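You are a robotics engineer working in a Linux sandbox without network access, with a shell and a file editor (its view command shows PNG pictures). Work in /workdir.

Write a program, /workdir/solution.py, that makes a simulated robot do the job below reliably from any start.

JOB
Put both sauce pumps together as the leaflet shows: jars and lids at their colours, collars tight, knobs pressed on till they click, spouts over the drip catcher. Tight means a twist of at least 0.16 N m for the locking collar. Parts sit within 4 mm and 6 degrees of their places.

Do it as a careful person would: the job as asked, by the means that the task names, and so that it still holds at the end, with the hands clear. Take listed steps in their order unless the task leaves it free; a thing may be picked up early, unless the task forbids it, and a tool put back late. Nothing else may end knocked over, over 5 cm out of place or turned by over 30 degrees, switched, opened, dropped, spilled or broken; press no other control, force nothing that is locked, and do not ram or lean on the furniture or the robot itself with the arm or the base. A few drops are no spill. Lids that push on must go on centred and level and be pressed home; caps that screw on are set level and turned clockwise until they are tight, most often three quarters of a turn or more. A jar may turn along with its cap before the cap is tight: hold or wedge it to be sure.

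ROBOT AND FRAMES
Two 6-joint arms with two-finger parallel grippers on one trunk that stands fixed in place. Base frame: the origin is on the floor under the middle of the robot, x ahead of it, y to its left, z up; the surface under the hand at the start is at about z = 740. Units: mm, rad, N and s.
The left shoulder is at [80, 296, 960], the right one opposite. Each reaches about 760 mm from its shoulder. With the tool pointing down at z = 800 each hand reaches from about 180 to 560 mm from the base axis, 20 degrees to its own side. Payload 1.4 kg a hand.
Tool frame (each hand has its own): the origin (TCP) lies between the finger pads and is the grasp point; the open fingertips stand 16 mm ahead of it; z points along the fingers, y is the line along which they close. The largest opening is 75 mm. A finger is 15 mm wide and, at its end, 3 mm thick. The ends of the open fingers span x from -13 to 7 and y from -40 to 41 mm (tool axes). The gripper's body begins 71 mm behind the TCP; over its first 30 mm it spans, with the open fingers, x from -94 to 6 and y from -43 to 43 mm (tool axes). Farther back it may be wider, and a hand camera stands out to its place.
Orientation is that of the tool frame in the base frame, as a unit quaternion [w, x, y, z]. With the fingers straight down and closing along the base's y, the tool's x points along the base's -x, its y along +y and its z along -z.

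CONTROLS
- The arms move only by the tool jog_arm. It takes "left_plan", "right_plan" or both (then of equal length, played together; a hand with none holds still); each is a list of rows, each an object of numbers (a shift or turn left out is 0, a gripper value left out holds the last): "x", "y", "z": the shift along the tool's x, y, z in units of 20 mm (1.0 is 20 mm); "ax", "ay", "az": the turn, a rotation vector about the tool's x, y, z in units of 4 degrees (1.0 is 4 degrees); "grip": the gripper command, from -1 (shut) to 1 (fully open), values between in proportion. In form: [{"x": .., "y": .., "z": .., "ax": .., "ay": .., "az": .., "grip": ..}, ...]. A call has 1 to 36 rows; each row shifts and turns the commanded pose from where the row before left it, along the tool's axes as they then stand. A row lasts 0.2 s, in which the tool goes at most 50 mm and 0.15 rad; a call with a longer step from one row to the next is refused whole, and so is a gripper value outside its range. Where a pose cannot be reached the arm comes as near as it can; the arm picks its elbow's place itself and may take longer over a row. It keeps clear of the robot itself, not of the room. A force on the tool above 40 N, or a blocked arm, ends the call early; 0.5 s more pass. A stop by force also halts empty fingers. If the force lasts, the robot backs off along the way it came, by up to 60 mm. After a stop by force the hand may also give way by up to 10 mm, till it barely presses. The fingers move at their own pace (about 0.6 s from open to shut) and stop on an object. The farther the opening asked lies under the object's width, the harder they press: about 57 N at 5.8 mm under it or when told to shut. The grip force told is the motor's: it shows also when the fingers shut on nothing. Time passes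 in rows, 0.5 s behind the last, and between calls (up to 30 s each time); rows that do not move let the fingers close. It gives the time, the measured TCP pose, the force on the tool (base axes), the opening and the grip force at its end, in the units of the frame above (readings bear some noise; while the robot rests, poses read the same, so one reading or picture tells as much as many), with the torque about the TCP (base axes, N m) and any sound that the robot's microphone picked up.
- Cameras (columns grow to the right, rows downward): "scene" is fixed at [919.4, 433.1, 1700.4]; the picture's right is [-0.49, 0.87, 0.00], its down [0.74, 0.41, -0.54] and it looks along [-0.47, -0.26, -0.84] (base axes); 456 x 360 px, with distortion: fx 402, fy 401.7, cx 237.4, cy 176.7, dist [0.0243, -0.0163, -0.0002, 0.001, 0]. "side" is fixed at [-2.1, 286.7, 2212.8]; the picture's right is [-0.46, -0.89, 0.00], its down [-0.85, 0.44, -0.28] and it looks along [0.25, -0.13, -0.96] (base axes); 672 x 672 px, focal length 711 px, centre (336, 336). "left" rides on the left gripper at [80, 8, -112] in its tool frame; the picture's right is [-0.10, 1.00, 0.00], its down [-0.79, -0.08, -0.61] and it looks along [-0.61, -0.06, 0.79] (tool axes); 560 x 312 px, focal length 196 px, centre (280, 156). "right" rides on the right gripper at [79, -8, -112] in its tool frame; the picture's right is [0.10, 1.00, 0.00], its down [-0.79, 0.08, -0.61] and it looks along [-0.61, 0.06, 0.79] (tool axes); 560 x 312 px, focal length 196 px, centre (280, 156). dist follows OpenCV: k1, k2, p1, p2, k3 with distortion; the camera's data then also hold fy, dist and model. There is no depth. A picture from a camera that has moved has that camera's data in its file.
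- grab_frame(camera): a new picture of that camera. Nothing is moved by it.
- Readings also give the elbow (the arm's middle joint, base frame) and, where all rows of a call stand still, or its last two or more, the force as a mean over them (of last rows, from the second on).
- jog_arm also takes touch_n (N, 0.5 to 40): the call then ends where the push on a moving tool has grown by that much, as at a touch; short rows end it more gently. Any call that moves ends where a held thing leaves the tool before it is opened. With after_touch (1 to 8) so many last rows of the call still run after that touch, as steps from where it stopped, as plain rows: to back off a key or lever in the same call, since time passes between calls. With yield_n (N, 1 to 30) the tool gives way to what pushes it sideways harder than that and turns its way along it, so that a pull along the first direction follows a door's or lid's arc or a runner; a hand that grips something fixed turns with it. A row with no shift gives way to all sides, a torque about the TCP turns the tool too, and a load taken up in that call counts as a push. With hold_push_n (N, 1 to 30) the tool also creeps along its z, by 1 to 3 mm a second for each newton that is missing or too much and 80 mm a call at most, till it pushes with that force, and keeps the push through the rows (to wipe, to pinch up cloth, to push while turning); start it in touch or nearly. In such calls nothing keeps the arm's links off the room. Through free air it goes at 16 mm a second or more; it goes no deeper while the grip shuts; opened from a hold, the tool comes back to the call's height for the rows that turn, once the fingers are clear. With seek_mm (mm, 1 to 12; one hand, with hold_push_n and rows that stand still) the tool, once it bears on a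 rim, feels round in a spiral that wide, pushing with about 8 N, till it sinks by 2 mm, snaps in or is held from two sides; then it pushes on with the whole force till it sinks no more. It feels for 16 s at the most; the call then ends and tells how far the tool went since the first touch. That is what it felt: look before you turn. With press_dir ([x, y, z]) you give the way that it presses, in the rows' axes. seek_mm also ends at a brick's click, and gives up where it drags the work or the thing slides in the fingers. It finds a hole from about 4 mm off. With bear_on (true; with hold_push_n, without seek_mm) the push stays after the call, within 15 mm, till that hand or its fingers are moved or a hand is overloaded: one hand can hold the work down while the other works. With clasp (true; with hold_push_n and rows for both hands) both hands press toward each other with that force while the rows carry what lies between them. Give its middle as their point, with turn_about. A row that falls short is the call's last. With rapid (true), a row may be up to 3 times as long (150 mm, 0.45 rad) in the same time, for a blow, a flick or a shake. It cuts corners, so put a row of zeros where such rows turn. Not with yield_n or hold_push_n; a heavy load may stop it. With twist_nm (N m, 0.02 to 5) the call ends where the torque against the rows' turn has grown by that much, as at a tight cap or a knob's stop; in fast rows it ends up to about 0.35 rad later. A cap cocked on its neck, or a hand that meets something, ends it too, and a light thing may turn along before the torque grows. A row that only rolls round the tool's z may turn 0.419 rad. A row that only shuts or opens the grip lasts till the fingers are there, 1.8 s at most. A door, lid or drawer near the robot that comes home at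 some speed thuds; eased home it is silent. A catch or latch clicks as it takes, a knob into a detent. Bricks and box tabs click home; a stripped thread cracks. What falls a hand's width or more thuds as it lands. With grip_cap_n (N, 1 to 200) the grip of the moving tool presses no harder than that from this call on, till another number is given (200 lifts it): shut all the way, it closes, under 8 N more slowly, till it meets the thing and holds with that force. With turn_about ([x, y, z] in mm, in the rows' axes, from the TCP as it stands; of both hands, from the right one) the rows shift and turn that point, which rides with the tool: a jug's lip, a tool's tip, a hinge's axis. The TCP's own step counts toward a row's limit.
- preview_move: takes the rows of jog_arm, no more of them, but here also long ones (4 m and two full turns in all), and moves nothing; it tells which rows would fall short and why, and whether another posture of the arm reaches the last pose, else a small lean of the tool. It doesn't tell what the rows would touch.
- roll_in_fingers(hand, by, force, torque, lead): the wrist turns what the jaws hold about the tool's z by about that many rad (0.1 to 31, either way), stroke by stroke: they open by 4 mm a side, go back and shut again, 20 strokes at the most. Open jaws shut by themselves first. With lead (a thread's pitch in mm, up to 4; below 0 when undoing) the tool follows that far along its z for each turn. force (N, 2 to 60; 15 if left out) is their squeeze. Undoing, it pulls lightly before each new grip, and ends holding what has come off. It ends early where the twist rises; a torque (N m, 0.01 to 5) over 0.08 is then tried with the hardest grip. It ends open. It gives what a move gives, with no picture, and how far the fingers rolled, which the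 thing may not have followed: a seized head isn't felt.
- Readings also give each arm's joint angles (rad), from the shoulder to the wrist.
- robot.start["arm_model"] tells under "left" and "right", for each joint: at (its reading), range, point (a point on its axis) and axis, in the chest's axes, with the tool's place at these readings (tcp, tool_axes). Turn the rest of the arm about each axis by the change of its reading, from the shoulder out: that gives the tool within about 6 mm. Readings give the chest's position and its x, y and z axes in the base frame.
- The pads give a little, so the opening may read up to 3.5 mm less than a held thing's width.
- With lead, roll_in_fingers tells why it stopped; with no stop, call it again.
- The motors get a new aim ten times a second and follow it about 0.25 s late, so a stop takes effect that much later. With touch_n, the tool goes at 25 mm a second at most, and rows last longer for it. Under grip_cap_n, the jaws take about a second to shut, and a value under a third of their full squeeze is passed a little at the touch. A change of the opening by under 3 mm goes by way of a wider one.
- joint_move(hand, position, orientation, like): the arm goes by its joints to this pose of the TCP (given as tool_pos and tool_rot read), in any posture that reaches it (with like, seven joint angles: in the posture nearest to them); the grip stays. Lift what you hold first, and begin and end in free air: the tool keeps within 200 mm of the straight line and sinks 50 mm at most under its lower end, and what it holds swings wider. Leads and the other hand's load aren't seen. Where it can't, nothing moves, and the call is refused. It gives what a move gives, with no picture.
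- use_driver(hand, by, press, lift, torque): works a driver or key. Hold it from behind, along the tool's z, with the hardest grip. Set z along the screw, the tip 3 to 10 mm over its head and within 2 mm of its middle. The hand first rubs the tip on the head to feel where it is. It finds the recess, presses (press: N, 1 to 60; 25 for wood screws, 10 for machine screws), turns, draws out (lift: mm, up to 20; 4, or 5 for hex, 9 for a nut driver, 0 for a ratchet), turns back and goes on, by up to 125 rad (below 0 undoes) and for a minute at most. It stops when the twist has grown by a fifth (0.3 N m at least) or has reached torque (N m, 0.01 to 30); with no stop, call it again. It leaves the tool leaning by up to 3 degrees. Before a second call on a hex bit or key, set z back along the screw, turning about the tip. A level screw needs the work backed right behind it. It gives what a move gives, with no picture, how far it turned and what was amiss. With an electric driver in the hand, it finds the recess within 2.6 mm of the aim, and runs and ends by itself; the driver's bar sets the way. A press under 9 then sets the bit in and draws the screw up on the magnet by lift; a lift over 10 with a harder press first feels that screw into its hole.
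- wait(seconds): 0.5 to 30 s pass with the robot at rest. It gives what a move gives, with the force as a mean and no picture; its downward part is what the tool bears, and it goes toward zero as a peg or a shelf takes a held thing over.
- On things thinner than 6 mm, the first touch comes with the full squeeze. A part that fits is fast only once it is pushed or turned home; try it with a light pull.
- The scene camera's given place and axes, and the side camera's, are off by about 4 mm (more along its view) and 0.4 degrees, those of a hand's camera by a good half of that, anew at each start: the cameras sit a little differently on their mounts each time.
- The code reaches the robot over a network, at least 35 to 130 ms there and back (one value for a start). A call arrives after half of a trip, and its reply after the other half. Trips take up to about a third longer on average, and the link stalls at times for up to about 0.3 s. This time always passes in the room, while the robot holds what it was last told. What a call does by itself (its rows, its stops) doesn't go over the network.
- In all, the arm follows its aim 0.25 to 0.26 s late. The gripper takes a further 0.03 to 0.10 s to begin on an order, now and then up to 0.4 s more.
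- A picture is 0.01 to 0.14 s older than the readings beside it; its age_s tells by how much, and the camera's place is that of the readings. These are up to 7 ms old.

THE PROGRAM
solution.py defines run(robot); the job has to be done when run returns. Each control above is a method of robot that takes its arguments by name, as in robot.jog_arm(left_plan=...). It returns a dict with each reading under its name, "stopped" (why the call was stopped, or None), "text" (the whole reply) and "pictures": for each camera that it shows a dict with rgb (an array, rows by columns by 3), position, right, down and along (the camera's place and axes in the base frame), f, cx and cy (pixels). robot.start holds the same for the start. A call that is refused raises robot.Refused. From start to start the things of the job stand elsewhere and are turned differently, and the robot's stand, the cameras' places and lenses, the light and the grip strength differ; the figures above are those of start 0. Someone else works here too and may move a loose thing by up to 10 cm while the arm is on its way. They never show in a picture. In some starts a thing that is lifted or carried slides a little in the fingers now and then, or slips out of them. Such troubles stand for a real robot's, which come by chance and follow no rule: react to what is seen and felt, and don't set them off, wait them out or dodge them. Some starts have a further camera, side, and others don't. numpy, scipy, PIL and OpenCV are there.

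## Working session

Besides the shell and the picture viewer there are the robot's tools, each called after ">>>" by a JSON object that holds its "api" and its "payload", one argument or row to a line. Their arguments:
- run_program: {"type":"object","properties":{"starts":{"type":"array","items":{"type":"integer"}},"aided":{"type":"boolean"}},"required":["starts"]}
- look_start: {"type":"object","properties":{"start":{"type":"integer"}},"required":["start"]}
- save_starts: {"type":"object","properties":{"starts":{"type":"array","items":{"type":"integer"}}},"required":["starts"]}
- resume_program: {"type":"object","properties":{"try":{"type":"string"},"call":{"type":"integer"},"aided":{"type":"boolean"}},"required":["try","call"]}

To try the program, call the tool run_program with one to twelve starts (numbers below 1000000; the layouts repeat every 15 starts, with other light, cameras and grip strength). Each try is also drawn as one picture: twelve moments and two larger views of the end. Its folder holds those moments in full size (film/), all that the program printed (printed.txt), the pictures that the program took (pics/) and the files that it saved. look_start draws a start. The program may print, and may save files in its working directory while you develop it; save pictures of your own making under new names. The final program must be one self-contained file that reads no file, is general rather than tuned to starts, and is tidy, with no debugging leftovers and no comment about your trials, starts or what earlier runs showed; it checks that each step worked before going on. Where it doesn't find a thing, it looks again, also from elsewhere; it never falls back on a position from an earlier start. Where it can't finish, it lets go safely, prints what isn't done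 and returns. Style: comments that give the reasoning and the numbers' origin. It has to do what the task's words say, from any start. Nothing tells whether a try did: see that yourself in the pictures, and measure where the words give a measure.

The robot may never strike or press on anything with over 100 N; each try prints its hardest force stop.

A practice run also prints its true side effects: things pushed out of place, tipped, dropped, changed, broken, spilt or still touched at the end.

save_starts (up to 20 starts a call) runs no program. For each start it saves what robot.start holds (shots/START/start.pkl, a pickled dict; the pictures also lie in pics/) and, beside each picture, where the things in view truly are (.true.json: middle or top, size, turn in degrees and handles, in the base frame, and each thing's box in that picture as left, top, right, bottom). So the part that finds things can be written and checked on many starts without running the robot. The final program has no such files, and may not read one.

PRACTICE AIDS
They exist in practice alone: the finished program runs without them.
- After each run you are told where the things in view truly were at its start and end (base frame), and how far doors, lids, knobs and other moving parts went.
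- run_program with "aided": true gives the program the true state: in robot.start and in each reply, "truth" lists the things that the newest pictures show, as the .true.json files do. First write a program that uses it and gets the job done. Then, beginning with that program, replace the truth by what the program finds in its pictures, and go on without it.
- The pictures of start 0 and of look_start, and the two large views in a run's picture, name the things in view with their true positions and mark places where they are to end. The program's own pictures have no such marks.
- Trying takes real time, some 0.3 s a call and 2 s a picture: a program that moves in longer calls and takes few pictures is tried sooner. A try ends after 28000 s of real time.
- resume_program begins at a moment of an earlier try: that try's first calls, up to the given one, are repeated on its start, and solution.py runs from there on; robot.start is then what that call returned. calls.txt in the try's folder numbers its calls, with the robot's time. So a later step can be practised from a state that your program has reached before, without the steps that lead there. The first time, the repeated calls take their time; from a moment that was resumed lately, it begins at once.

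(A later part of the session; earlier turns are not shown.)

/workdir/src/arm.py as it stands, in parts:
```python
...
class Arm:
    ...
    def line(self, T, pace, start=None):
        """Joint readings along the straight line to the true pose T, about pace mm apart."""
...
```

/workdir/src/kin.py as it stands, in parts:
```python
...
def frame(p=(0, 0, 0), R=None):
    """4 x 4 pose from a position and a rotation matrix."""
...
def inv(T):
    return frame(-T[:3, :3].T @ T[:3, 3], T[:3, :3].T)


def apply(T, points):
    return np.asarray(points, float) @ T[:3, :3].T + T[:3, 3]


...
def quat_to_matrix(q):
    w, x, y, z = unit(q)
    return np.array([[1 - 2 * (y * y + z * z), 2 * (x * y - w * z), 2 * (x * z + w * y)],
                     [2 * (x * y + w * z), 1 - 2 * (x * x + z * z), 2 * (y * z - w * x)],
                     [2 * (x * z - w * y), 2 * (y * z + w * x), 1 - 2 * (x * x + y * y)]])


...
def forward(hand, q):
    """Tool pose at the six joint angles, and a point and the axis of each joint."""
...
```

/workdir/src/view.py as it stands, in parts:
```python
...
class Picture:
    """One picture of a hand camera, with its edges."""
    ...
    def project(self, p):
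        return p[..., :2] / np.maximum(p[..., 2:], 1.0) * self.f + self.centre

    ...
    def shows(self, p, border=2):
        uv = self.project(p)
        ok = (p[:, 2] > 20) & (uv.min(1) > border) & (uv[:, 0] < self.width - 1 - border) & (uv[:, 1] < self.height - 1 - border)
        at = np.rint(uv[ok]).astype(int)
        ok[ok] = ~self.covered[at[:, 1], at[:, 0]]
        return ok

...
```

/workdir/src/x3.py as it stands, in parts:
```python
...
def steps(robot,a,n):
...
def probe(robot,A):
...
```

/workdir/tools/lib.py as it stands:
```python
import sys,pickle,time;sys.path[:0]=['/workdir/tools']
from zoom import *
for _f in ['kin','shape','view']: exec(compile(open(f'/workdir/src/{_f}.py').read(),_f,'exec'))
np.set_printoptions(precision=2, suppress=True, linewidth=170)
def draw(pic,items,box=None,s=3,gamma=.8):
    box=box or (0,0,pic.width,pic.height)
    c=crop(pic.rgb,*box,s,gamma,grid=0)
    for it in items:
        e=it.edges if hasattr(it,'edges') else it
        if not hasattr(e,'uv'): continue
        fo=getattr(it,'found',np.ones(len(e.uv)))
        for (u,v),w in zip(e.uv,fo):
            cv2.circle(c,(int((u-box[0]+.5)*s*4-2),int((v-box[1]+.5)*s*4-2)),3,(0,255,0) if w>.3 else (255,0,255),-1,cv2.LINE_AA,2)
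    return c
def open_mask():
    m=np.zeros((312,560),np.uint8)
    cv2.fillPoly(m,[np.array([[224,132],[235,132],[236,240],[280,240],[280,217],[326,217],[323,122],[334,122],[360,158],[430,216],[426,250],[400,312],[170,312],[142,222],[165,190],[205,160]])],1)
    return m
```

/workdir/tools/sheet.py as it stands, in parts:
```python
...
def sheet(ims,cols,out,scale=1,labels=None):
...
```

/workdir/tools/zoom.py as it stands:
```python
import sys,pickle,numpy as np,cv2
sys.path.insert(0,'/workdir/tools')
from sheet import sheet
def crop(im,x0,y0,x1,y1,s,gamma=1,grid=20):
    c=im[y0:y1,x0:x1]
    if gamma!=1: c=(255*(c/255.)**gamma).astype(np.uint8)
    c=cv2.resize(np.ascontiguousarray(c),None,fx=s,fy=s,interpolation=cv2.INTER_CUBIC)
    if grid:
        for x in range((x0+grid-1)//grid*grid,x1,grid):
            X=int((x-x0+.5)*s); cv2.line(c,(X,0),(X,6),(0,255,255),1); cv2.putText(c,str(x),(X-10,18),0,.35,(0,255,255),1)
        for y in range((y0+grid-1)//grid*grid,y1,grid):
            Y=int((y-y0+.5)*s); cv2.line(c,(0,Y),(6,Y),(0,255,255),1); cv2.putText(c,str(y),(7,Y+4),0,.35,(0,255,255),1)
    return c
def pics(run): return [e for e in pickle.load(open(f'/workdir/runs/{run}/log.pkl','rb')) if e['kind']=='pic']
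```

>>> {"api": "run_program", "payload": {
  "starts": [1,2,3,4,5,7,8,9,11,12,13,14],
  "aided": true
}}

```text
start 1: the program ran to its end; ended at 183 s after 148 calls; force stops 0; side effects: none; picture: runs/007_start1/film.png
truly, at the start (base frame, mm): pump stand middle [558.0, 174.0, 766.0], turned -89.0 degrees; drip catcher middle [377.0, 505.0, 757.0], turned -90.0 degrees; red sauce jar middle [489.0, 528.0, 790.0], turned -19.0 degrees; pump body middle [620.0, 633.0, 797.0], turned 38.0 degrees; red jar lid middle [420.0, 345.0, 764.0], turned -90.0 degrees; valve ball middle [365.0, 114.0, 747.0], turned -93.0 degrees; pump spring middle [360.0, 152.0, 762.0], turned -72.0 degrees; pump plunger middle [600.0, -5.0, 792.0], turned -90.0 degrees; pump spout middle [566.0, -183.0, 756.0], turned 14.0 degrees; yellow sauce jar middle [485.0, 676.0, 782.0], turned 142.0 degrees; pump body middle [671.0, 499.0, 796.0], turned -4.0 degrees; yellow jar lid middle [563.0, 345.0, 764.0], turned -90.0 degrees; valve ball middle [467.0, -23.0, 755.0], turned -2.0 degrees; pump spring middle [495.0, -90.0, 770.0], turned 102.0 degrees; pump plunger middle [600.0, -75.0, 792.0], turned -90.0 degrees; pump spout middle [616.0, -327.0, 748.0], turned 175.0 degrees
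truly, at the end (base frame, mm): pump stand middle [558.0, 174.0, 766.0], turned -89.0 degrees; drip catcher middle [377.0, 505.0, 757.0], turned -90.0 degrees; red sauce jar middle [489.0, 528.0, 790.0], turned -19.0 degrees; pump body middle [620.0, 633.0, 797.0], turned 38.0 degrees; red jar lid middle [420.0, 345.0, 764.0], turned -90.0 degrees; valve ball middle [365.0, 114.0, 747.0], turned -93.0 degrees; pump spring middle [360.0, 152.0, 762.0], turned -72.0 degrees; pump plunger middle [600.0, -5.0, 792.0], turned -90.0 degrees; pump spout middle [566.0, -183.0, 756.0], turned 14.0 degrees; yellow sauce jar middle [485.0, 676.0, 782.0], turned 142.0 degrees; pump body middle [671.0, 499.0, 796.0], turned -4.0 degrees; yellow jar lid middle [563.0, 345.0, 764.0], turned -90.0 degrees; valve ball middle [467.0, -23.0, 755.0], turned -2.0 degrees; pump spring middle [495.0, -90.0, 770.0], turned 102.0 degrees; pump plunger middle [600.0, -75.0, 792.0], turned -90.0 degrees; pump spout middle [616.0, -327.0, 748.0], turned 175.0 degrees

start 2: the program ran to its end; ended at 173 s after 148 calls; force stops 0; side effects: none; picture: runs/007_start2/film.png
truly, at the start (base frame, mm): pump stand middle [432.0, 181.0, 766.0], turned -87.0 degrees; drip catcher middle [277.0, 505.0, 757.0], turned -90.0 degrees; red sauce jar middle [365.0, 505.0, 790.0], turned -162.0 degrees; pump body middle [490.0, 655.0, 792.0], turned -79.0 degrees; red jar lid middle [320.0, 345.0, 764.0], turned -90.0 degrees; valve ball middle [326.0, -313.0, 747.0], turned 97.0 degrees; pump spring middle [245.0, 73.0, 750.0], turned -7.0 degrees; pump plunger middle [500.0, -5.0, 792.0], turned -90.0 degrees; pump spout middle [661.0, -211.0, 748.0], turned -14.0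 degrees; yellow sauce jar middle [334.0, 685.0, 782.0], turned -6.0 degrees; pump body middle [609.0, 470.0, 792.0], turned -20.0 degrees; yellow jar lid middle [463.0, 345.0, 764.0], turned -90.0 degrees; valve ball middle [280.0, 85.0, 747.0], turned 26.0 degrees; pump spring middle [302.0, 62.0, 750.0], turned -176.0 degrees; pump plunger middle [500.0, -75.0, 792.0], turned -90.0 degrees; pump spout middle [580.0, -342.0, 748.0], turned 50.0 degrees
truly, at the end (base frame, mm): pump stand middle [432.0, 181.0, 766.0], turned -87.0 degrees; drip catcher middle [277.0, 505.0, 757.0], turned -90.0 degrees; red sauce jar middle [365.0, 505.0, 790.0], turned -162.0 degrees; pump body middle [490.0, 655.0, 792.0], turned -79.0 degrees; red jar lid middle [320.0, 345.0, 764.0], turned -90.0 degrees; valve ball middle [326.0, -313.0, 747.0], turned 97.0 degrees; pump spring middle [245.0, 73.0, 750.0], turned -7.0 degrees; pump plunger middle [500.0, -5.0, 792.0], turned -90.0 degrees; pump spout middle [661.0, -211.0, 748.0], turned -14.0 degrees; yellow sauce jar middle [334.0, 685.0, 782.0], turned -6.0 degrees; pump body middle [609.0, 470.0, 792.0], turned -20.0 degrees; yellow jar lid middle [463.0, 345.0, 764.0], turned -90.0 degrees; valve ball middle [280.0, 85.0, 747.0], turned 26.0 degrees; pump spring middle [302.0, 62.0, 750.0], turned -176.0 degrees; pump plunger middle [500.0, -75.0, 792.0], turned -90.0 degrees; pump spout middle [580.0, -342.0, 748.0], turned 50.0 degrees

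start 3: the program ran to its end; ended at 183 s after 148 calls; force stops 0; side effects: none; picture: runs/007_start3/film.png
truly, at the start (base frame, mm): pump stand middle [488.0, 107.0, 766.0], turned -97.0 degrees; drip catcher middle [336.0, 548.0, 757.0], turned 91.0 degrees; red sauce jar middle [427.0, 420.0, 790.0], turned -90.0 degrees; pump body middle [676.0, 631.0, 792.0], turned 41.0 degrees; red jar lid middle [370.0, 295.0, 764.0], turned -90.0 degrees; valve ball middle [505.0, -38.0, 755.0], turned 101.0 degrees; pump spring middle [349.0, 199.0, 762.0], turned 138.0 degrees; pump plunger middle [550.0, -55.0, 792.0], turned -90.0 degrees; pump spout middle [498.0, -176.0, 756.0], turned -173.0 degrees; yellow sauce jar middle [485.0, 603.0, 782.0], turned -107.0 degrees; pump body middle [611.0, 434.0, 798.0], turned 124.0 degrees; yellow jar lid middle [513.0, 295.0, 764.0], turned -90.0 degrees; valve ball middle [280.0, 23.0, 747.0], turned 148.0 degrees; pump spring middle [314.0, 147.0, 762.0], turned -35.0 degrees; pump plunger middle [550.0, -125.0, 792.0], turned -90.0 degrees; pump spout middle [583.0, -277.0, 752.0], turned 122.0 degrees
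truly, at the end (base frame, mm): pump stand middle [488.0, 107.0, 766.0], turned -97.0 degrees; drip catcher middle [336.0, 548.0, 757.0], turned 91.0 degrees; red sauce jar middle [427.0, 420.0, 790.0], turned -90.0 degrees; pump body middle [676.0, 631.0, 792.0], turned 41.0 degrees; red jar lid middle [370.0, 295.0, 764.0], turned -90.0 degrees; valve ball middle [505.0, -38.0, 755.0], turned 101.0 degrees; pump spring middle [349.0, 199.0, 762.0], turned 138.0 degrees; pump plunger middle [550.0, -55.0, 792.0], turned -90.0 degrees; pump spout middle [498.0, -176.0, 756.0], turned -173.0 degrees; yellow sauce jar middle [485.0, 603.0, 782.0], turned -107.0 degrees; pump body middle [611.0, 434.0, 798.0], turned 124.0 degrees; yellow jar lid middle [513.0, 295.0, 764.0], turned -90.0 degrees; valve ball middle [280.0, 23.0, 747.0], turned 148.0 degrees; pump spring middle [314.0, 147.0, 762.0], turned -35.0 degrees; pump plunger middle [550.0, -125.0, 792.0], turned -90.0 degrees; pump spout middle [583.0, -277.0, 752.0], turned 122.0 degrees

start 4: the program ran to its end; ended at 41 s after 46 calls; force stops 0; side effects: none; picture: runs/007_start4/film.png
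truly, at the start (base frame, mm): pump stand middle [521.0, 51.0, 766.0], turned -175.0 degrees; drip catcher middle [377.0, 405.0, 757.0], turned -90.0 degrees; red sauce jar middle [477.0, 333.0, 790.0], turned 104.0 degrees; pump body middle [704.0, 566.0, 792.0], turned 158.0 degrees; red jar lid middle [420.0, 245.0, 764.0], turned -90.0 degrees; valve ball middle [504.0, -297.0, 755.0], turned -96.0 degrees; pump spring middle [505.0, -157.0, 770.0], turned -100.0 degrees; pump plunger middle [600.0, -105.0, 792.0], turned -90.0 degrees; pump spout middle [577.0, -265.0, 782.0], turned -90.0 degrees; yellow sauce jar middle [521.0, 507.0, 790.0], turned 123.0 degrees; pump body middle [634.0, 367.0, 800.0], turned -172.0 degrees; yellow jar lid middle [563.0, 245.0, 764.0], turned -90.0 degrees; valve ball middle [356.0, -212.0, 755.0], turned 100.0 degrees; pump spring middle [313.0, -245.0, 762.0], turned 88.0 degrees; pump plunger middle [600.0, -175.0, 792.0], turned -90.0 degrees; pump spout middle [643.0, -308.0, 752.0], turned 158.0 degrees
truly, at the end (base frame, mm): pump stand middle [521.0, 51.0, 766.0], turned -175.0 degrees; drip catcher middle [377.0, 405.0, 757.0], turned -90.0 degrees; red sauce jar middle [477.0, 333.0, 790.0], turned 104.0 degrees; pump body middle [704.0, 566.0, 792.0], turned 158.0 degrees; red jar lid middle [420.0, 245.0, 764.0], turned -90.0 degrees; valve ball middle [504.0, -297.0, 755.0], turned -96.0 degrees; pump spring middle [505.0, -157.0, 770.0], turned -100.0 degrees; pump plunger middle [600.0, -105.0, 792.0], turned -90.0 degrees; pump spout middle [577.0, -265.0, 782.0], turned -90.0 degrees; yellow sauce jar middle [521.0, 507.0, 790.0], turned 123.0 degrees; pump body middle [634.0, 367.0, 800.0], turned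 -172.0 degrees; yellow jar lid middle [563.0, 245.0, 764.0], turned -90.0 degrees; valve ball middle [356.0, -212.0, 755.0], turned 100.0 degrees; pump spring middle [313.0, -245.0, 762.0], turned 88.0 degrees; pump plunger middle [600.0, -175.0, 792.0], turned -90.0 degrees; pump spout middle [643.0, -308.0, 752.0], turned 158.0 degrees

start 5: the program ran to its end; ended at 38 s after 35 calls; force stops 0; side effects: none; picture: runs/007_start5/film.png
truly, at the start (base frame, mm): pump stand middle [501.0, 75.0, 766.0], turned -94.0 degrees; drip catcher middle [368.0, 414.0, 757.0], turned -93.0 degrees; red sauce jar middle [466.0, 374.0, 790.0], turned -93.0 degrees; pump body middle [658.0, 495.0, 798.0], turned -46.0 degrees; red jar lid middle [404.0, 252.0, 764.0], turned -93.0 degrees; valve ball middle [547.0, -49.0, 747.0], turned -112.0 degrees; pump spring middle [417.0, -99.0, 770.0], turned -36.0 degrees; pump plunger middle [600.0, -105.0, 792.0], turned -90.0 degrees; pump spout middle [605.0, -230.0, 756.0], turned -125.0 degrees; yellow sauce jar middle [509.0, 520.0, 789.0], turned -22.0 degrees; pump body middle [651.0, 392.0, 798.0], turned -95.0 degrees; yellow jar lid middle [547.0, 246.0, 764.0], turned -93.0 degrees; pump spring middle [564.0, -255.0, 770.0], turned -175.0 degrees; pump plunger middle [600.0, -175.0, 792.0], turned -90.0 degrees; pump spout middle [537.0, -340.0, 756.0], turned -65.0 degrees; locking collar middle [339.0, -258.0, 756.0], turned 160.0 degrees
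truly, at the end (base frame, mm): pump stand middle [501.0, 75.0, 766.0], turned -94.0 degrees; drip catcher middle [368.0, 414.0, 757.0], turned -93.0 degrees; red sauce jar middle [466.0, 374.0, 790.0], turned -93.0 degrees; pump body middle [658.0, 495.0, 798.0], turned -46.0 degrees; red jar lid middle [404.0, 252.0, 764.0], turned -93.0 degrees; valve ball middle [547.0, -49.0, 747.0], turned -112.0 degrees; pump spring middle [417.0, -99.0, 770.0], turned -36.0 degrees; pump plunger middle [600.0, -105.0, 792.0], turned -90.0 degrees; pump spout middle [605.0, -230.0, 756.0], turned -125.0 degrees; yellow sauce jar middle [509.0, 520.0, 789.0], turned -22.0 degrees; pump body middle [651.0, 392.0, 798.0], turned -95.0 degrees; yellow jar lid middle [547.0, 246.0, 764.0], turned -93.0 degrees; valve ball middle [548.0, -144.0, 755.0], turned -22.0 degrees; pump spring middle [564.0, -255.0, 770.0], turned -175.0 degrees; pump plunger middle [600.0, -175.0, 792.0], turned -90.0 degrees; pump spout middle [537.0, -340.0, 756.0], turned -65.0 degrees

start 7: the program ran to its end; ended at 38 s after 35 calls; force stops 0; side effects: none; picture: runs/007_start7/film.png
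truly, at the start (base frame, mm): pump stand middle [437.0, 67.0, 766.0], turned -93.0 degrees; drip catcher middle [256.0, 412.0, 757.0], turned -103.0 degrees; red sauce jar middle [384.0, 382.0, 790.0], turned -93.0 degrees; pump body middle [506.0, 412.0, 800.0], turned -170.0 degrees; red jar lid middle [321.0, 260.0, 764.0], turned -93.0 degrees; valve ball middle [502.0, -63.0, 747.0], turned 16.0 degrees; pump spring middle [230.0, -296.0, 762.0], turned 163.0 degrees; pump plunger middle [500.0, -105.0, 792.0], turned -90.0 degrees; pump spout middle [557.0, -296.0, 756.0], turned -69.0 degrees; yellow sauce jar middle [423.0, 547.0, 782.0], turned 95.0 degrees; pump body middle [596.0, 355.0, 792.0], turned -152.0 degrees; yellow jar lid middle [464.0, 253.0, 764.0], turned -93.0 degrees; valve ball middle [486.0, -415.0, 747.0], turned -9.0 degrees; pump spring middle [268.0, -410.0, 750.0], turned -4.0 degrees; pump plunger middle [500.0, -175.0, 792.0], turned -90.0 degrees; pump spout middle [616.0, -403.0, 748.0], turned -115.0 degrees
truly, at the end (base frame, mm): pump stand middle [437.0, 67.0, 766.0], turned -93.0 degrees; drip catcher middle [256.0, 412.0, 757.0], turned -103.0 degrees; red sauce jar middle [384.0, 382.0, 790.0], turned -93.0 degrees; pump body middle [506.0, 412.0, 800.0], turned -170.0 degrees; red jar lid middle [321.0, 260.0, 764.0], turned -93.0 degrees; valve ball middle [502.0, -63.0, 747.0], turned 16.0 degrees; pump spring middle [230.0, -296.0, 762.0], turned 163.0 degrees; pump plunger middle [500.0, -105.0, 792.0], turned -90.0 degrees; pump spout middle [557.0, -296.0, 756.0], turned -69.0 degrees; yellow sauce jar middle [423.0, 547.0, 782.0], turned 95.0 degrees; pump body middle [596.0, 355.0, 792.0], turned -152.0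 degrees; yellow jar lid middle [464.0, 253.0, 764.0], turned -93.0 degrees; valve ball middle [486.0, -415.0, 747.0], turned -9.0 degrees; pump spring middle [268.0, -410.0, 750.0], turned -4.0 degrees; pump plunger middle [500.0, -175.0, 792.0], turned -90.0 degrees; pump spout middle [616.0, -403.0, 748.0], turned -115.0 degrees

start 8: the program ran to its end; ended at 41 s after 35 calls; force stops 0; side effects: none; picture: runs/007_start8/film.png
truly, at the start (base frame, mm): pump stand middle [387.0, 100.0, 766.0], turned -89.0 degrees; drip catcher middle [262.0, 465.0, 757.0], turned -82.0 degrees; red sauce jar middle [366.0, 443.0, 790.0], turned -82.0 degrees; pump body middle [560.0, 553.0, 797.0], turned -114.0 degrees; red jar lid middle [326.0, 312.0, 764.0], turned -82.0 degrees; valve ball middle [300.0, -167.0, 755.0], turned -2.0 degrees; pump spring middle [210.0, -60.0, 762.0], turned -169.0 degrees; pump plunger middle [500.0, -55.0, 792.0], turned -90.0 degrees; pump spout middle [510.0, -242.0, 756.0], turned 90.0 degrees; yellow sauce jar middle [344.0, 593.0, 788.0], turned 43.0 degrees; pump body middle [633.0, 441.0, 792.0], turned 70.0 degrees; yellow jar lid middle [467.0, 331.0, 764.0], turned -82.0 degrees; valve ball middle [543.0, -136.0, 755.0], turned -8.0 degrees; pump spring middle [350.0, -259.0, 770.0], turned -105.0 degrees; pump plunger middle [500.0, -125.0, 792.0], turned -90.0 degrees; pump spout middle [525.0, -334.0, 752.0], turned 97.0 degrees
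truly, at the end (base frame, mm): pump stand middle [387.0, 100.0, 766.0], turned -89.0 degrees; drip catcher middle [262.0, 465.0, 757.0], turned -82.0 degrees; red sauce jar middle [366.0, 443.0, 790.0], turned -82.0 degrees; pump body middle [560.0, 553.0, 797.0], turned -114.0 degrees; red jar lid middle [326.0, 312.0, 764.0], turned -82.0 degrees; valve ball middle [300.0, -167.0, 755.0], turned -2.0 degrees; pump spring middle [210.0, -60.0, 762.0], turned -169.0 degrees; pump plunger middle [500.0, -55.0, 792.0], turned -90.0 degrees; pump spout middle [510.0, -242.0, 756.0], turned 90.0 degrees; yellow sauce jar middle [344.0, 593.0, 788.0], turned 43.0 degrees; pump body middle [633.0, 441.0, 792.0], turned 70.0 degrees; yellow jar lid middle [467.0, 331.0, 764.0], turned -82.0 degrees; valve ball middle [543.0, -136.0, 755.0], turned -8.0 degrees; pump spring middle [350.0, -259.0, 770.0], turned -105.0 degrees; pump plunger middle [500.0, -125.0, 792.0], turned -90.0 degrees; pump spout middle [525.0, -334.0, 752.0], turned 97.0 degrees

start 9: the program ran to its end; ended at 40 s after 35 calls; force stops 0; side effects: none; picture: runs/007_start9/film.png
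truly, at the start (base frame, mm): pump stand middle [383.0, 66.0, 766.0], turned -87.0 degrees; drip catcher middle [313.0, 415.0, 757.0], turned 97.0 degrees; red sauce jar middle [405.0, 383.0, 790.0], turned -175.0 degrees; pump body middle [562.0, 472.0, 800.0], turned 167.0 degrees; red jar lid middle [363.0, 282.0, 764.0], turned -86.0 degrees; valve ball middle [527.0, 3.0, 747.0], turned -145.0 degrees; pump spring middle [579.0, 122.0, 762.0], turned 27.0 degrees; pump plunger middle [550.0, -105.0, 792.0], turned -90.0 degrees; pump spout middle [519.0, -240.0, 756.0], turned -116.0 degrees; yellow sauce jar middle [382.0, 586.0, 787.0], turned 10.0 degrees; pump body middle [701.0, 387.0, 792.0], turned -169.0 degrees; yellow jar lid middle [506.0, 292.0, 764.0], turned -86.0 degrees; valve ball middle [678.0, -222.0, 747.0], turned -173.0 degrees; pump spring middle [552.0, -58.0, 762.0], turned 155.0 degrees; pump plunger middle [550.0, -175.0, 792.0], turned -90.0 degrees; pump spout middle [471.0, -360.0, 752.0], turned 170.0 degrees
truly, at the end (base frame, mm): pump stand middle [383.0, 66.0, 766.0], turned -87.0 degrees; drip catcher middle [313.0, 415.0, 757.0], turned 97.0 degrees; red sauce jar middle [405.0, 383.0, 790.0], turned -175.0 degrees; pump body middle [562.0, 472.0, 800.0], turned 167.0 degrees; red jar lid middle [363.0, 282.0, 764.0], turned -86.0 degrees; valve ball middle [527.0, 3.0, 747.0], turned -145.0 degrees; pump spring middle [579.0, 122.0, 762.0], turned 27.0 degrees; pump plunger middle [550.0, -105.0, 792.0], turned -90.0 degrees; pump spout middle [519.0, -240.0, 756.0], turned -116.0 degrees; yellow sauce jar middle [382.0, 586.0, 787.0], turned 10.0 degrees; pump body middle [701.0, 387.0, 792.0], turned -169.0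 degrees; yellow jar lid middle [506.0, 292.0, 764.0], turned -86.0 degrees; valve ball middle [678.0, -222.0, 747.0], turned -173.0 degrees; pump spring middle [552.0, -58.0, 762.0], turned 155.0 degrees; pump plunger middle [550.0, -175.0, 792.0], turned -90.0 degrees; pump spout middle [471.0, -360.0, 752.0], turned 170.0 degrees

start 11: the program ran to its end; ended at 41 s after 35 calls; force stops 0; side effects: none; picture: runs/007_start11/film.png
truly, at the start (base frame, mm): pump stand middle [505.0, 223.0, 766.0], turned -93.0 degrees; drip catcher middle [333.0, 556.0, 757.0], turned -91.0 degrees; red sauce jar middle [433.0, 519.0, 790.0], turned -91.0 degrees; pump body middle [578.0, 619.0, 800.0], turned -25.0 degrees; red jar lid middle [374.0, 395.0, 764.0], turned -91.0 degrees; valve ball middle [428.0, -32.0, 755.0], turned -124.0 degrees; pump spring middle [481.0, -152.0, 770.0], turned -12.0 degrees; pump plunger middle [565.0, 52.0, 792.0], turned -91.0 degrees; pump spout middle [580.0, -115.0, 756.0], turned -54.0 degrees; yellow sauce jar middle [445.0, 656.0, 790.0], turned -1.0 degrees; pump body middle [545.0, 517.0, 800.0], turned -91.0 degrees; yellow jar lid middle [517.0, 393.0, 764.0], turned -91.0 degrees; valve ball middle [267.0, 220.0, 747.0], turned 157.0 degrees; pump spring middle [370.0, 313.0, 762.0], turned -53.0 degrees; pump plunger middle [563.0, -18.0, 792.0], turned -91.0 degrees; pump spout middle [532.0, -217.0, 752.0], turned 70.0 degrees
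truly, at the end (base frame, mm): pump stand middle [505.0, 223.0, 766.0], turned -93.0 degrees; drip catcher middle [333.0, 556.0, 757.0], turned -91.0 degrees; red sauce jar middle [433.0, 519.0, 790.0], turned -91.0 degrees; pump body middle [578.0, 619.0, 800.0], turned -25.0 degrees; red jar lid middle [374.0, 395.0, 764.0], turned -91.0 degrees; valve ball middle [428.0, -32.0, 755.0], turned -124.0 degrees; pump spring middle [481.0, -152.0, 770.0], turned -12.0 degrees; pump plunger middle [565.0, 52.0, 792.0], turned -91.0 degrees; pump spout middle [580.0, -115.0, 756.0], turned -54.0 degrees; yellow sauce jar middle [445.0, 656.0, 790.0], turned -1.0 degrees; pump body middle [545.0, 517.0, 800.0], turned -91.0 degrees; yellow jar lid middle [517.0, 393.0, 764.0], turned -91.0 degrees; valve ball middle [267.0, 220.0, 747.0], turned 157.0 degrees; pump spring middle [370.0, 313.0, 762.0], turned -53.0 degrees; pump plunger middle [563.0, -18.0, 792.0], turned -91.0 degrees; pump spout middle [532.0, -217.0, 752.0], turned 70.0 degrees

start 12: the program ran to its end; ended at 39 s after 35 calls; force stops 0; side effects: none; picture: runs/007_start12/film.png
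truly, at the start (base frame, mm): pump stand middle [544.0, 114.0, 766.0], turned -101.0 degrees; drip catcher middle [373.0, 466.0, 757.0], turned -92.0 degrees; red sauce jar middle [503.0, 407.0, 790.0], turned 10.0 degrees; pump body middle [615.0, 445.0, 800.0], turned 172.0 degrees; red jar lid middle [410.0, 304.0, 764.0], turned -92.0 degrees; valve ball middle [616.0, -175.0, 755.0], turned -100.0 degrees; pump spring middle [398.0, 90.0, 762.0], turned -165.0 degrees; pump plunger middle [599.0, -49.0, 792.0], turned -90.0 degrees; pump spout middle [541.0, -281.0, 756.0], turned -15.0 degrees; yellow sauce jar middle [498.0, 532.0, 790.0], turned -49.0 degrees; pump body middle [761.0, 433.0, 792.0], turned 165.0 degrees; yellow jar lid middle [553.0, 299.0, 764.0], turned -92.0 degrees; valve ball middle [424.0, -60.0, 755.0], turned -119.0 degrees; pump spring middle [420.0, -283.0, 770.0], turned -43.0 degrees; pump plunger middle [599.0, -119.0, 792.0], turned -90.0 degrees; pump spout middle [638.0, -410.0, 748.0], turned -15.0 degrees
truly, at the end (base frame, mm): pump stand middle [544.0, 114.0, 766.0], turned -101.0 degrees; drip catcher middle [373.0, 466.0, 757.0], turned -92.0 degrees; red sauce jar middle [503.0, 407.0, 790.0], turned 10.0 degrees; pump body middle [615.0, 445.0, 800.0], turned 172.0 degrees; red jar lid middle [410.0, 304.0, 764.0], turned -92.0 degrees; valve ball middle [616.0, -175.0, 755.0], turned -100.0 degrees; pump spring middle [398.0, 90.0, 762.0], turned -165.0 degrees; pump plunger middle [599.0, -49.0, 792.0], turned -90.0 degrees; pump spout middle [541.0, -281.0, 756.0], turned -15.0 degrees; yellow sauce jar middle [498.0, 532.0, 790.0], turned -49.0 degrees; pump body middle [761.0, 433.0, 792.0], turned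 165.0 degrees; yellow jar lid middle [553.0, 299.0, 764.0], turned -92.0 degrees; valve ball middle [424.0, -60.0, 755.0], turned -119.0 degrees; pump spring middle [420.0, -283.0, 770.0], turned -43.0 degrees; pump plunger middle [599.0, -119.0, 792.0], turned -90.0 degrees; pump spout middle [638.0, -410.0, 748.0], turned -15.0 degrees

start 13: the program ran to its end; ended at 41 s after 35 calls; force stops 0; side effects: none; picture: runs/007_start13/film.png
truly, at the start (base frame, mm): pump stand middle [296.0, 118.0, 766.0], turned -18.0 degrees; drip catcher middle [183.0, 488.0, 755.0], turned 87.0 degrees; red sauce jar middle [327.0, 420.0, 790.0], turned -90.0 degrees; pump body middle [606.0, 552.0, 792.0], turned 152.0 degrees; red jar lid middle [270.0, 295.0, 764.0], turned -90.0 degrees; valve ball middle [174.0, -32.0, 747.0], turned -65.0 degrees; pump spring middle [220.0, -382.0, 762.0], turned 52.0 degrees; pump plunger middle [450.0, -55.0, 792.0], turned -90.0 degrees; pump spout middle [505.0, -190.0, 754.0], turned 164.0 degrees; yellow sauce jar middle [288.0, 636.0, 782.0], turned -71.0 degrees; pump body middle [484.0, 437.0, 800.0], turned 152.0 degrees; yellow jar lid middle [413.0, 295.0, 764.0], turned -90.0 degrees; valve ball middle [266.0, -60.0, 755.0], turned -174.0 degrees; pump spring middle [498.0, 159.0, 762.0], turned -12.0 degrees; pump plunger middle [450.0, -125.0, 792.0], turned -90.0 degrees; pump spout middle [483.0, -320.0, 750.0], turned 121.0 degrees
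truly, at the end (base frame, mm): pump stand middle [296.0, 118.0, 766.0], turned -18.0 degrees; drip catcher middle [183.0, 488.0, 755.0], turned 87.0 degrees; red sauce jar middle [327.0, 420.0, 790.0], turned -90.0 degrees; pump body middle [606.0, 552.0, 792.0], turned 152.0 degrees; red jar lid middle [270.0, 295.0, 764.0], turned -90.0 degrees; valve ball middle [174.0, -32.0, 747.0], turned -65.0 degrees; pump spring middle [220.0, -382.0, 762.0], turned 52.0 degrees; pump plunger middle [450.0, -55.0, 792.0], turned -90.0 degrees; pump spout middle [505.0, -190.0, 754.0], turned 164.0 degrees; yellow sauce jar middle [288.0, 636.0, 782.0], turned -71.0 degrees; pump body middle [484.0, 437.0, 800.0], turned 152.0 degrees; yellow jar lid middle [413.0, 295.0, 764.0], turned -90.0 degrees; valve ball middle [266.0, -60.0, 755.0], turned -174.0 degrees; pump spring middle [498.0, 159.0, 762.0], turned -12.0 degrees; pump plunger middle [450.0, -125.0, 792.0], turned -90.0 degrees; pump spout middle [483.0, -320.0, 750.0], turned 121.0 degrees

start 14: the program ran to its end; ended at 40 s after 35 calls; force stops 0; side effects: none; picture: runs/007_start14/film.png
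truly, at the start (base frame, mm): pump stand middle [459.0, 123.0, 766.0], turned -84.0 degrees; drip catcher middle [258.0, 501.0, 757.0], turned -92.0 degrees; red sauce jar middle [388.0, 441.0, 790.0], turned -1.0 degrees; pump body middle [496.0, 558.0, 800.0], turned -178.0 degrees; red jar lid middle [296.0, 340.0, 764.0], turned -92.0 degrees; valve ball middle [231.0, 261.0, 747.0], turned -51.0 degrees; pump spring middle [257.0, -115.0, 770.0], turned 116.0 degrees; pump plunger middle [500.0, -55.0, 792.0], turned -90.0 degrees; pump spout middle [438.0, -174.0, 756.0], turned -116.0 degrees; yellow sauce jar middle [360.0, 555.0, 790.0], turned -92.0 degrees; pump body middle [504.0, 448.0, 800.0], turned -101.0 degrees; yellow jar lid middle [439.0, 335.0, 764.0], turned -92.0 degrees; valve ball middle [447.0, -301.0, 755.0], turned 63.0 degrees; pump spring middle [348.0, 8.0, 750.0], turned -179.0 degrees; pump plunger middle [500.0, -125.0, 792.0], turned -90.0 degrees; pump spout middle [609.0, -323.0, 748.0], turned 43.0 degrees
truly, at the end (base frame, mm): pump stand middle [459.0, 123.0, 766.0], turned -84.0 degrees; drip catcher middle [258.0, 501.0, 757.0], turned -92.0 degrees; red sauce jar middle [388.0, 441.0, 790.0], turned -1.0 degrees; pump body middle [496.0, 558.0, 800.0], turned -178.0 degrees; red jar lid middle [296.0, 340.0, 764.0], turned -92.0 degrees; pump spring middle [257.0, -115.0, 770.0], turned 116.0 degrees; pump plunger middle [500.0, -55.0, 792.0], turned -90.0 degrees; pump spout middle [438.0, -174.0, 756.0], turned -116.0 degrees; yellow sauce jar middle [360.0, 555.0, 790.0], turned -92.0 degrees; pump body middle [504.0, 448.0, 800.0], turned -101.0 degrees; yellow jar lid middle [439.0, 335.0, 764.0], turned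 -92.0 degrees; valve ball middle [447.0, -301.0, 755.0], turned 63.0 degrees; pump spring middle [348.0, 8.0, 750.0], turned -179.0 degrees; pump plunger middle [500.0, -125.0, 792.0], turned -90.0 degrees; pump spout middle [609.0, -323.0, 748.0], turned 43.0 degrees; locking collar middle [299.0, -235.0, 757.0], turned 5.0 degrees
```

```bash
cd /workdir
cd tools; python3 - <<'E'
from lib import *
for k,r in pickle.load(open('../runs/007_start4/probe.pkl','rb')): print(k,r['text'][:200].replace('\n',' | '))
W=np.full((6*250,1900,3),255,np.uint8)
o=pickle.load(open('../runs/007_start1/steps.pkl','rb'))[:75]
t=np.array([e[0] for e in o]); c=np.array([e[1] for e in o]); q=np.array([e[2] for e in o]); t-=t[0]
lag=(c-q)*1000
for j in range(6):
    y0=j*250+125; cv2.line(W,(0,y0),(1900,y0),(200,200,200),1)
    for v in(-10,10): cv2.line(W,(0,y0-v*6),(1900,y0-v*6),(230,230,230),1)
    for i in range(len(o)):
        x=int(t[i]/t[-1]*1880)+10; cv2.circle(W,(x,int(y0-lag[i,j]*6)),3,(255,0,0) if o[i][4] else (0,0,255),-1)
        if o[i][4] and i: cv2.line(W,(x-6,int(y0-(c[i,j]-q[i-1,j])*6000)),(x,int(y0-lag[i,j]*6)),(0,150,0),1)
cv2.imwrite('../view/a.png',W[...,::-1]); print(t[:12])
E
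```

```text
('hand', 90, -70) right hand would fall short: row 1, 2, 3 (row 1: joint 4 at its end (1 is at the shoulder); short by 26.0 mm and 0.14 rad; another posture of the arm reaches the last pose)
('hand', 90, -55) right hand would fall short: row 1, 2, 3 (row 1: joint 4 at its end (1 is at the shoulder); short by 18.0 mm and 0.105 rad; another posture of the arm reaches the last pose)
('hand', 90, -45) right hand would fall short: row 1, 2, 3 (row 1: joint 4 at its end (1 is at the shoulder); short by 13.0 mm and 0.07 rad; another posture of the arm reaches the last pose)
('hand', 90, -35) right hand would fall short: row 1, 2 (row 1: joint 4 at its end (1 is at the shoulder); short by 9.0 mm and 0.052 rad; another posture of the arm reaches the last pose)
('hand', 90, -25) right hand would fall short: row 1, 2 (row 1: joint 4 at its end (1 is at the shoulder); short by 3.0 mm and 0.017 rad; another posture of the arm reaches the last pose)
('hand', 70, -70) every row is in reach
('hand', 70, -55) every row is in reach
('hand', 70, -45) every row is in reach
('hand', 70, -35) every row is in reach
('hand', 70, -25) every row is in reach
[ 0.   1.1  2.3  4.9  5.7  6.8  7.7  8.8  9.6 10.7 11.9 14.5]
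```

View /workdir/view/a.png

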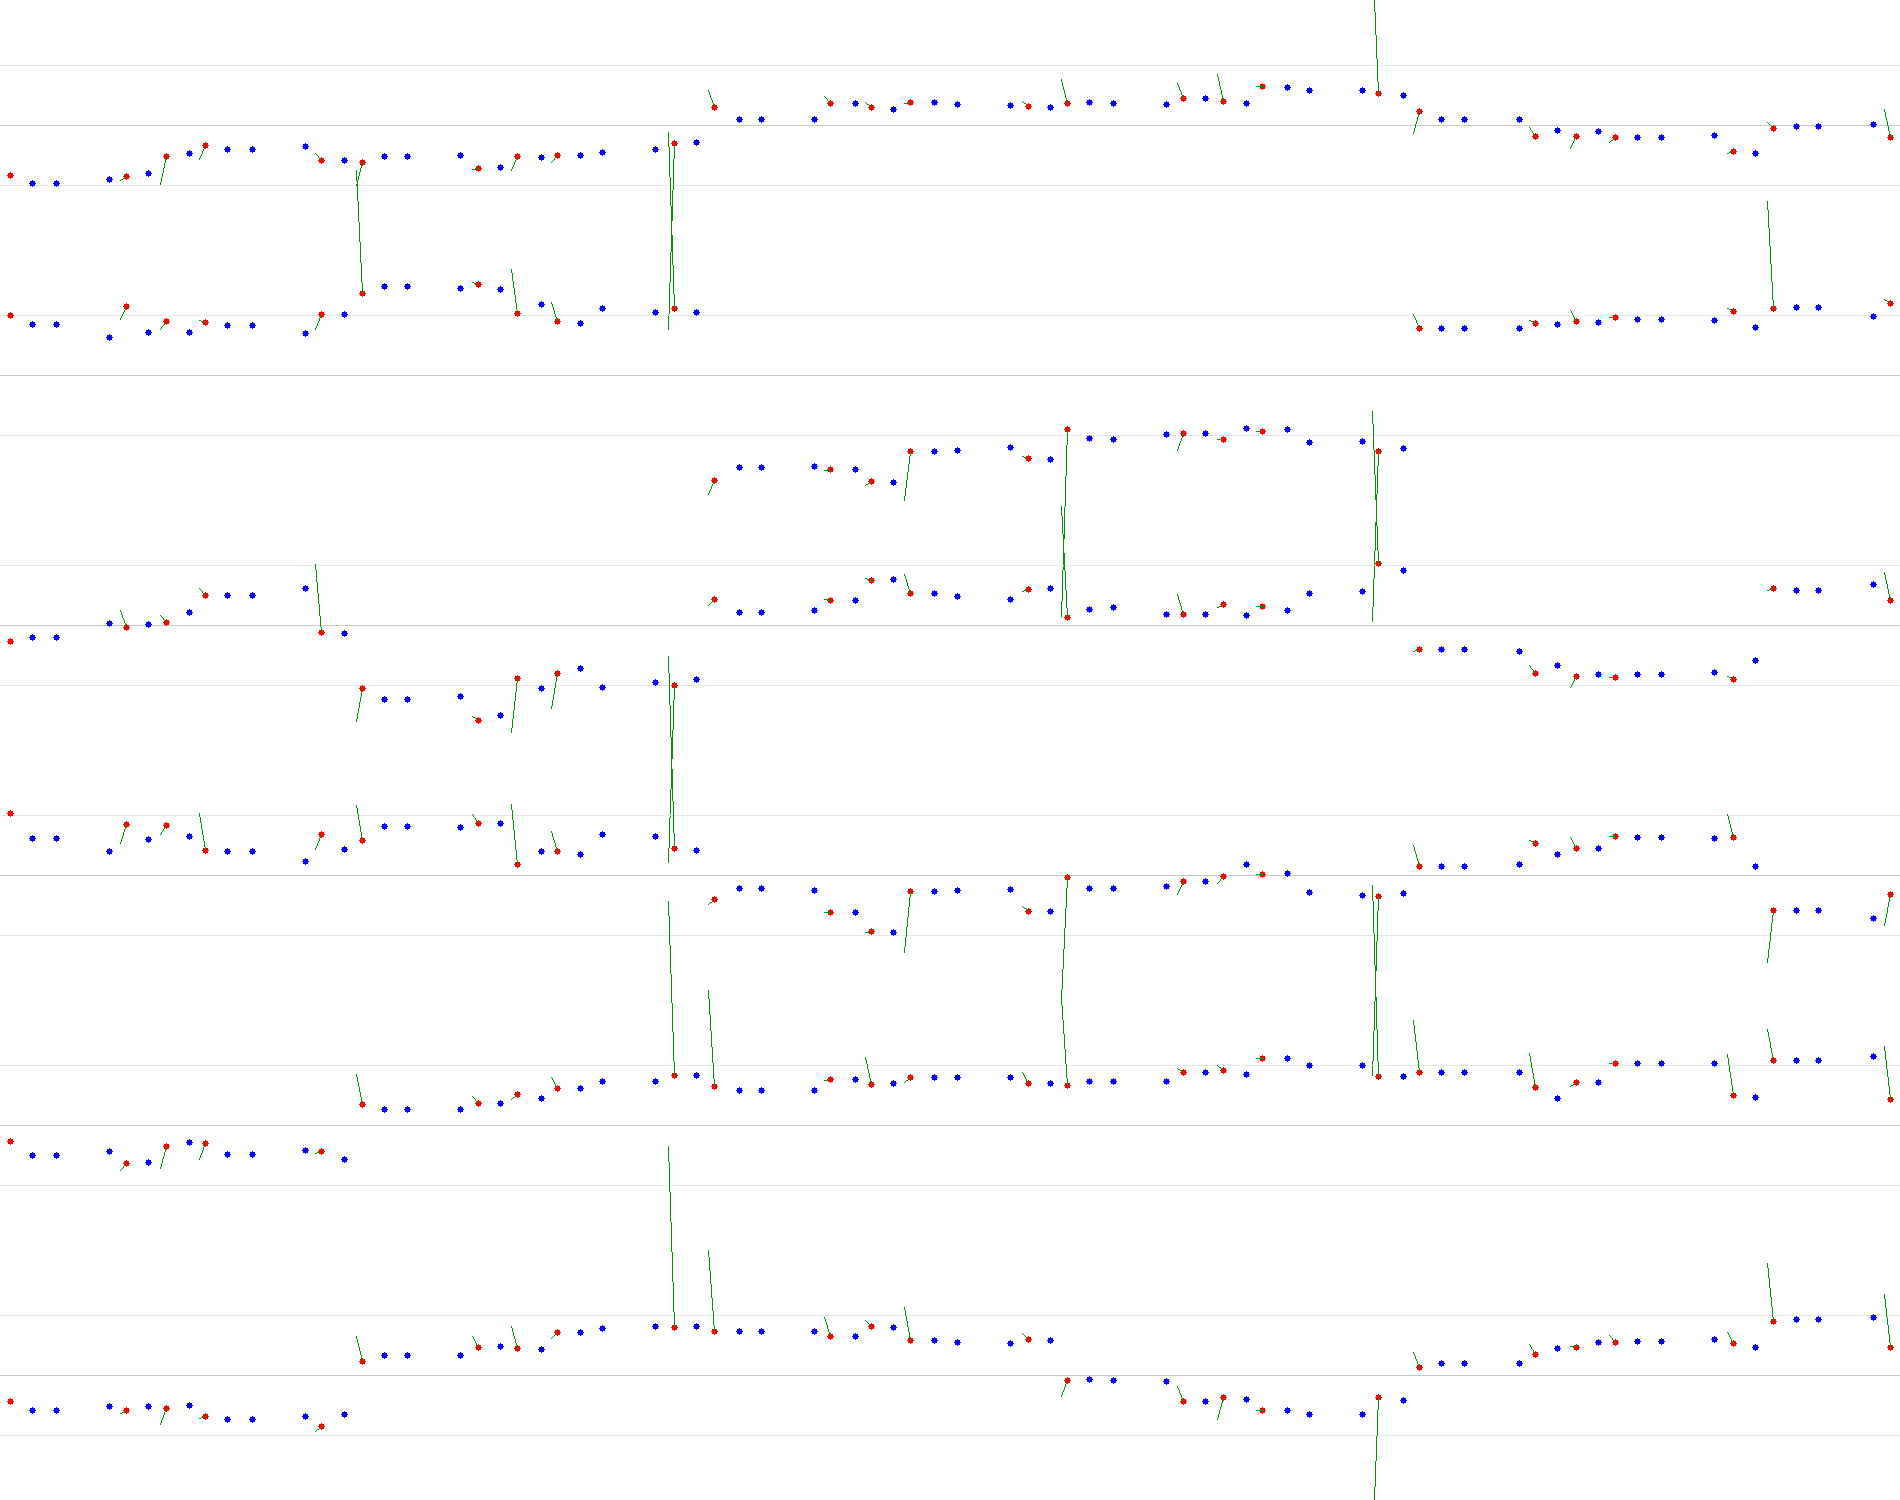

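```bash
cd /workdir/tools; python3 - <<'E'
from lib import *
o=pickle.load(open('../runs/007_start1/steps.pkl','rb'))
for t,c,q,r,k in o[:22]:
    qq=read_joints('left',r); T=forward('left',qq)[0]
    print(k,r['left_tool_pos'],r['left_tool_rot'],np.round((c-qq)*1000).astype(int),(T[:3,3]-r['left_tool_pos']).round(1),r['left_contact_force'],r['chest position'])
E
```

```text
Traceback (most recent call last):
  File "<stdin>", line 4, in <module>
NameError: name 'read_joints' is not defined
```

```bash
cd /workdir/tools; cat >> lib.py <<'E'
def read_joints(hand, reply):
    q = np.delete(np.array(reply[hand + '_joint angles'], float), 2)
    if hand == 'right': q[0], q[4], q[5] = -q[0], math.pi - q[4], -q[5]
    return q
def read_pose(h,r): return frame(r[h+'_tool_pos'],quat_to_matrix(r[h+'_tool_rot']))
E
python3 - <<'E'
from lib import *
o=pickle.load(open('../runs/007_start1/steps.pkl','rb'))
for t,c,q,r,k in o[:22]:
    qq=read_joints('left',r); T=forward('left',qq)[0]
    print(k,r['left_tool_pos'],r['left_tool_rot'],np.round((c-qq)*1000).astype(int),(T[:3,3]-r['left_tool_pos']).round(1),r['left_contact_force'],r['chest position'])
E
```

```text
1 [371.5, 153.0, 925.8] [0.002, 0.046, 0.999, -0.001] [-10  10  -3  10  -3  -4] [-0.3 -0.2 -0.2] [-4.3, 1.8, -0.7] [-0.1, 0.0, 960.1]
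0 [370.6, 153.2, 925.6] [0.0, 0.046, 0.999, 0.001] [-10   8  -3   7  -3  -6] [-0.1 -0.2 -0.6] [-2.0, 0.5, 0.8] [-0.1, 0.0, 960.1]
0 [370.6, 153.2, 925.6] [0.0, 0.046, 0.999, 0.001] [-10   8  -3   7  -3  -6] [-0.1 -0.2 -0.6] [-0.9, 0.6, 0.0] [-0.1, 0.0, 960.1]
0 [370.7, 153.3, 925.5] [-0.001, 0.046, 0.999, 0.001] [-8  8 -3  7 -3 -6] [ 0.1  0.3 -0.5] [-2.4, 0.6, -0.4] [-0.1, 0.0, 960.1]
1 [370.8, 153.3, 925.5] [0.0, 0.046, 0.999, 0.0] [-8 11 -1  9 -7 -5] [-0.   0.4 -0.5] [0.5, 0.5, 1.3] [-0.1, 0.0, 960.1]
0 [370.3, 153.7, 924.3] [-0.003, 0.046, 0.999, 0.001] [-8  9 -1  7 -7 -5] [-0.   0.3  0.2] [-0.8, 0.3, 0.0] [-0.1, 0.0, 960.1]
1 [370.8, 154.7, 924.4] [-0.003, 0.045, 0.999, -0.001] [-5  9  0  8 -4 -6] [-0.   0.3  0.1] [0.3, -0.1, 0.9] [-0.1, 0.0, 960.1]
0 [370.8, 154.8, 924.3] [-0.004, 0.045, 0.999, -0.001] [-5  9  0  8 -4 -6] [-0.   0.2  0.2] [0.1, 0.4, 1.5] [-0.1, 0.0, 960.1]
1 [369.3, 155.8, 924.3] [-0.008, 0.044, 0.999, -0.001] [-4  9  4  4 -6 -8] [ 0.1  0.3 -0.1] [1.2, -0.7, 0.7] [-0.1, 0.0, 960.1]
0 [369.3, 155.9, 924.1] [-0.008, 0.044, 0.999, 0.0] [-4  9  4  4 -6 -8] [0.1 0.2 0.1] [-1.0, 0.4, -0.3] [-0.1, 0.0, 960.1]
0 [369.3, 155.9, 924.1] [-0.008, 0.044, 0.999, 0.0] [-4  9  4  4 -6 -8] [0.1 0.2 0.1] [-0.3, 0.7, 0.3] [-0.1, 0.0, 960.1]
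0 [369.2, 156.0, 924.0] [-0.009, 0.044, 0.999, 0.0] [-4  8  4  4 -6 -8] [ 0.1  0.1 -0.1] [-0.7, 0.4, 1.4] [-0.1, 0.0, 960.1]
1 [366.8, 156.6, 922.4] [-0.012, 0.045, 0.999, 0.001] [-7  9  1  4 -6 -8] [ 0.1 -0.   0.2] [-3.1, 0.6, 0.0] [-0.1, 0.0, 960.1]
0 [366.3, 157.1, 922.5] [-0.013, 0.046, 0.999, 0.002] [-5  9  1  3 -6 -8] [0.6 0.2 0.1] [-1.4, 0.8, 0.1] [-0.1, 0.0, 960.1]
1 [366.5, 159.2, 917.3] [-0.022, 0.042, 0.999, 0.008] [ -8  15 -13   9   3   2] [-0.2 -0.5 -0.4] [-1.9, 1.0, 0.8] [-0.1, 0.0, 960.1]
0 [366.8, 159.6, 917.2] [-0.021, 0.042, 0.999, 0.008] [ -6  15 -13   9   3   2] [-0.3 -0.3 -0.3] [-1.7, 0.4, -0.2] [-0.1, 0.0, 960.1]
0 [366.8, 159.6, 917.2] [-0.021, 0.042, 0.999, 0.008] [ -6  15 -13   9   3   2] [-0.3 -0.3 -0.3] [-1.8, 1.6, 0.0] [-0.1, 0.0, 960.1]
0 [366.9, 159.6, 917.2] [-0.021, 0.042, 0.999, 0.008] [ -6  15 -13   9   3   2] [-0.4 -0.3 -0.3] [-1.1, 0.3, -0.8] [-0.1, 0.0, 960.1]
1 [366.5, 160.0, 917.0] [-0.022, 0.041, 0.999, 0.009] [ -6  15 -15   9   5   5] [ 0.4 -0.1  0.1] [-1.9, 0.8, -1.2] [-0.1, 0.0, 960.1]
0 [366.7, 160.0, 916.9] [-0.022, 0.041, 0.999, 0.009] [ -6  15 -15   9   3   5] [0.3 0.2 0.2] [-3.1, 0.9, -0.7] [-0.1, 0.0, 960.1]
1 [366.8, 160.5, 916.9] [-0.026, 0.038, 0.999, 0.01] [ -5  12 -11   3   6   5] [-0.1  0.   0.2] [-3.8, 0.9, -1.1] [-0.1, 0.0, 960.1]
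0 [366.9, 160.5, 916.9] [-0.025, 0.038, 0.999, 0.01] [ -5  12 -11   3   6   5] [-0.2  0.   0.2] [-3.5, 1.1, -1.3] [-0.1, 0.0, 960.1]
```

```bash
cd /workdir/tools; export OMP_NUM_THREADS=1
python3 - <<'E'
from dims import *
S=pickle.load(open('../view/state.pkl','rb'))
out=[];lab=[]
for name,n in (('spring',12),('spout',6),('plunger',3),('ball',3)):
    c=[]
    for run,R in S['runs'].items():
        L=pics(run)
        for i,C in R['cams'].items():
            p=Picture(L[i]['pic'],open_mask()>0)
            for t in L[0]['truth']:
                if name in t['name']:
                    x=apply(inv(C),[t['centre']])
                    if p.shows(x,22)[0]: c.append((float(np.linalg.norm(x)),run,i,p.project(x)[0],p.rgb))
    c.sort(key=lambda a:a[0])
    for d,run,i,uv,rgb in c[:n]:
        r=int((34 if name in('spring','ball') else 55)*196/d); u,v=np.int32(uv); im=cv2.copyMakeBorder(rgb,100,100,100,100,0)[v-r+100:v+r+100,u-r+100:u+r+100]
        out.append(cv2.resize(im,(320,320),interpolation=cv2.INTER_CUBIC)); lab.append(f'{run[4:]} {i} {d:.0f}')
sheet(out,6,'../view/a.png',1,lab)
E
```

```text
(no output)
```

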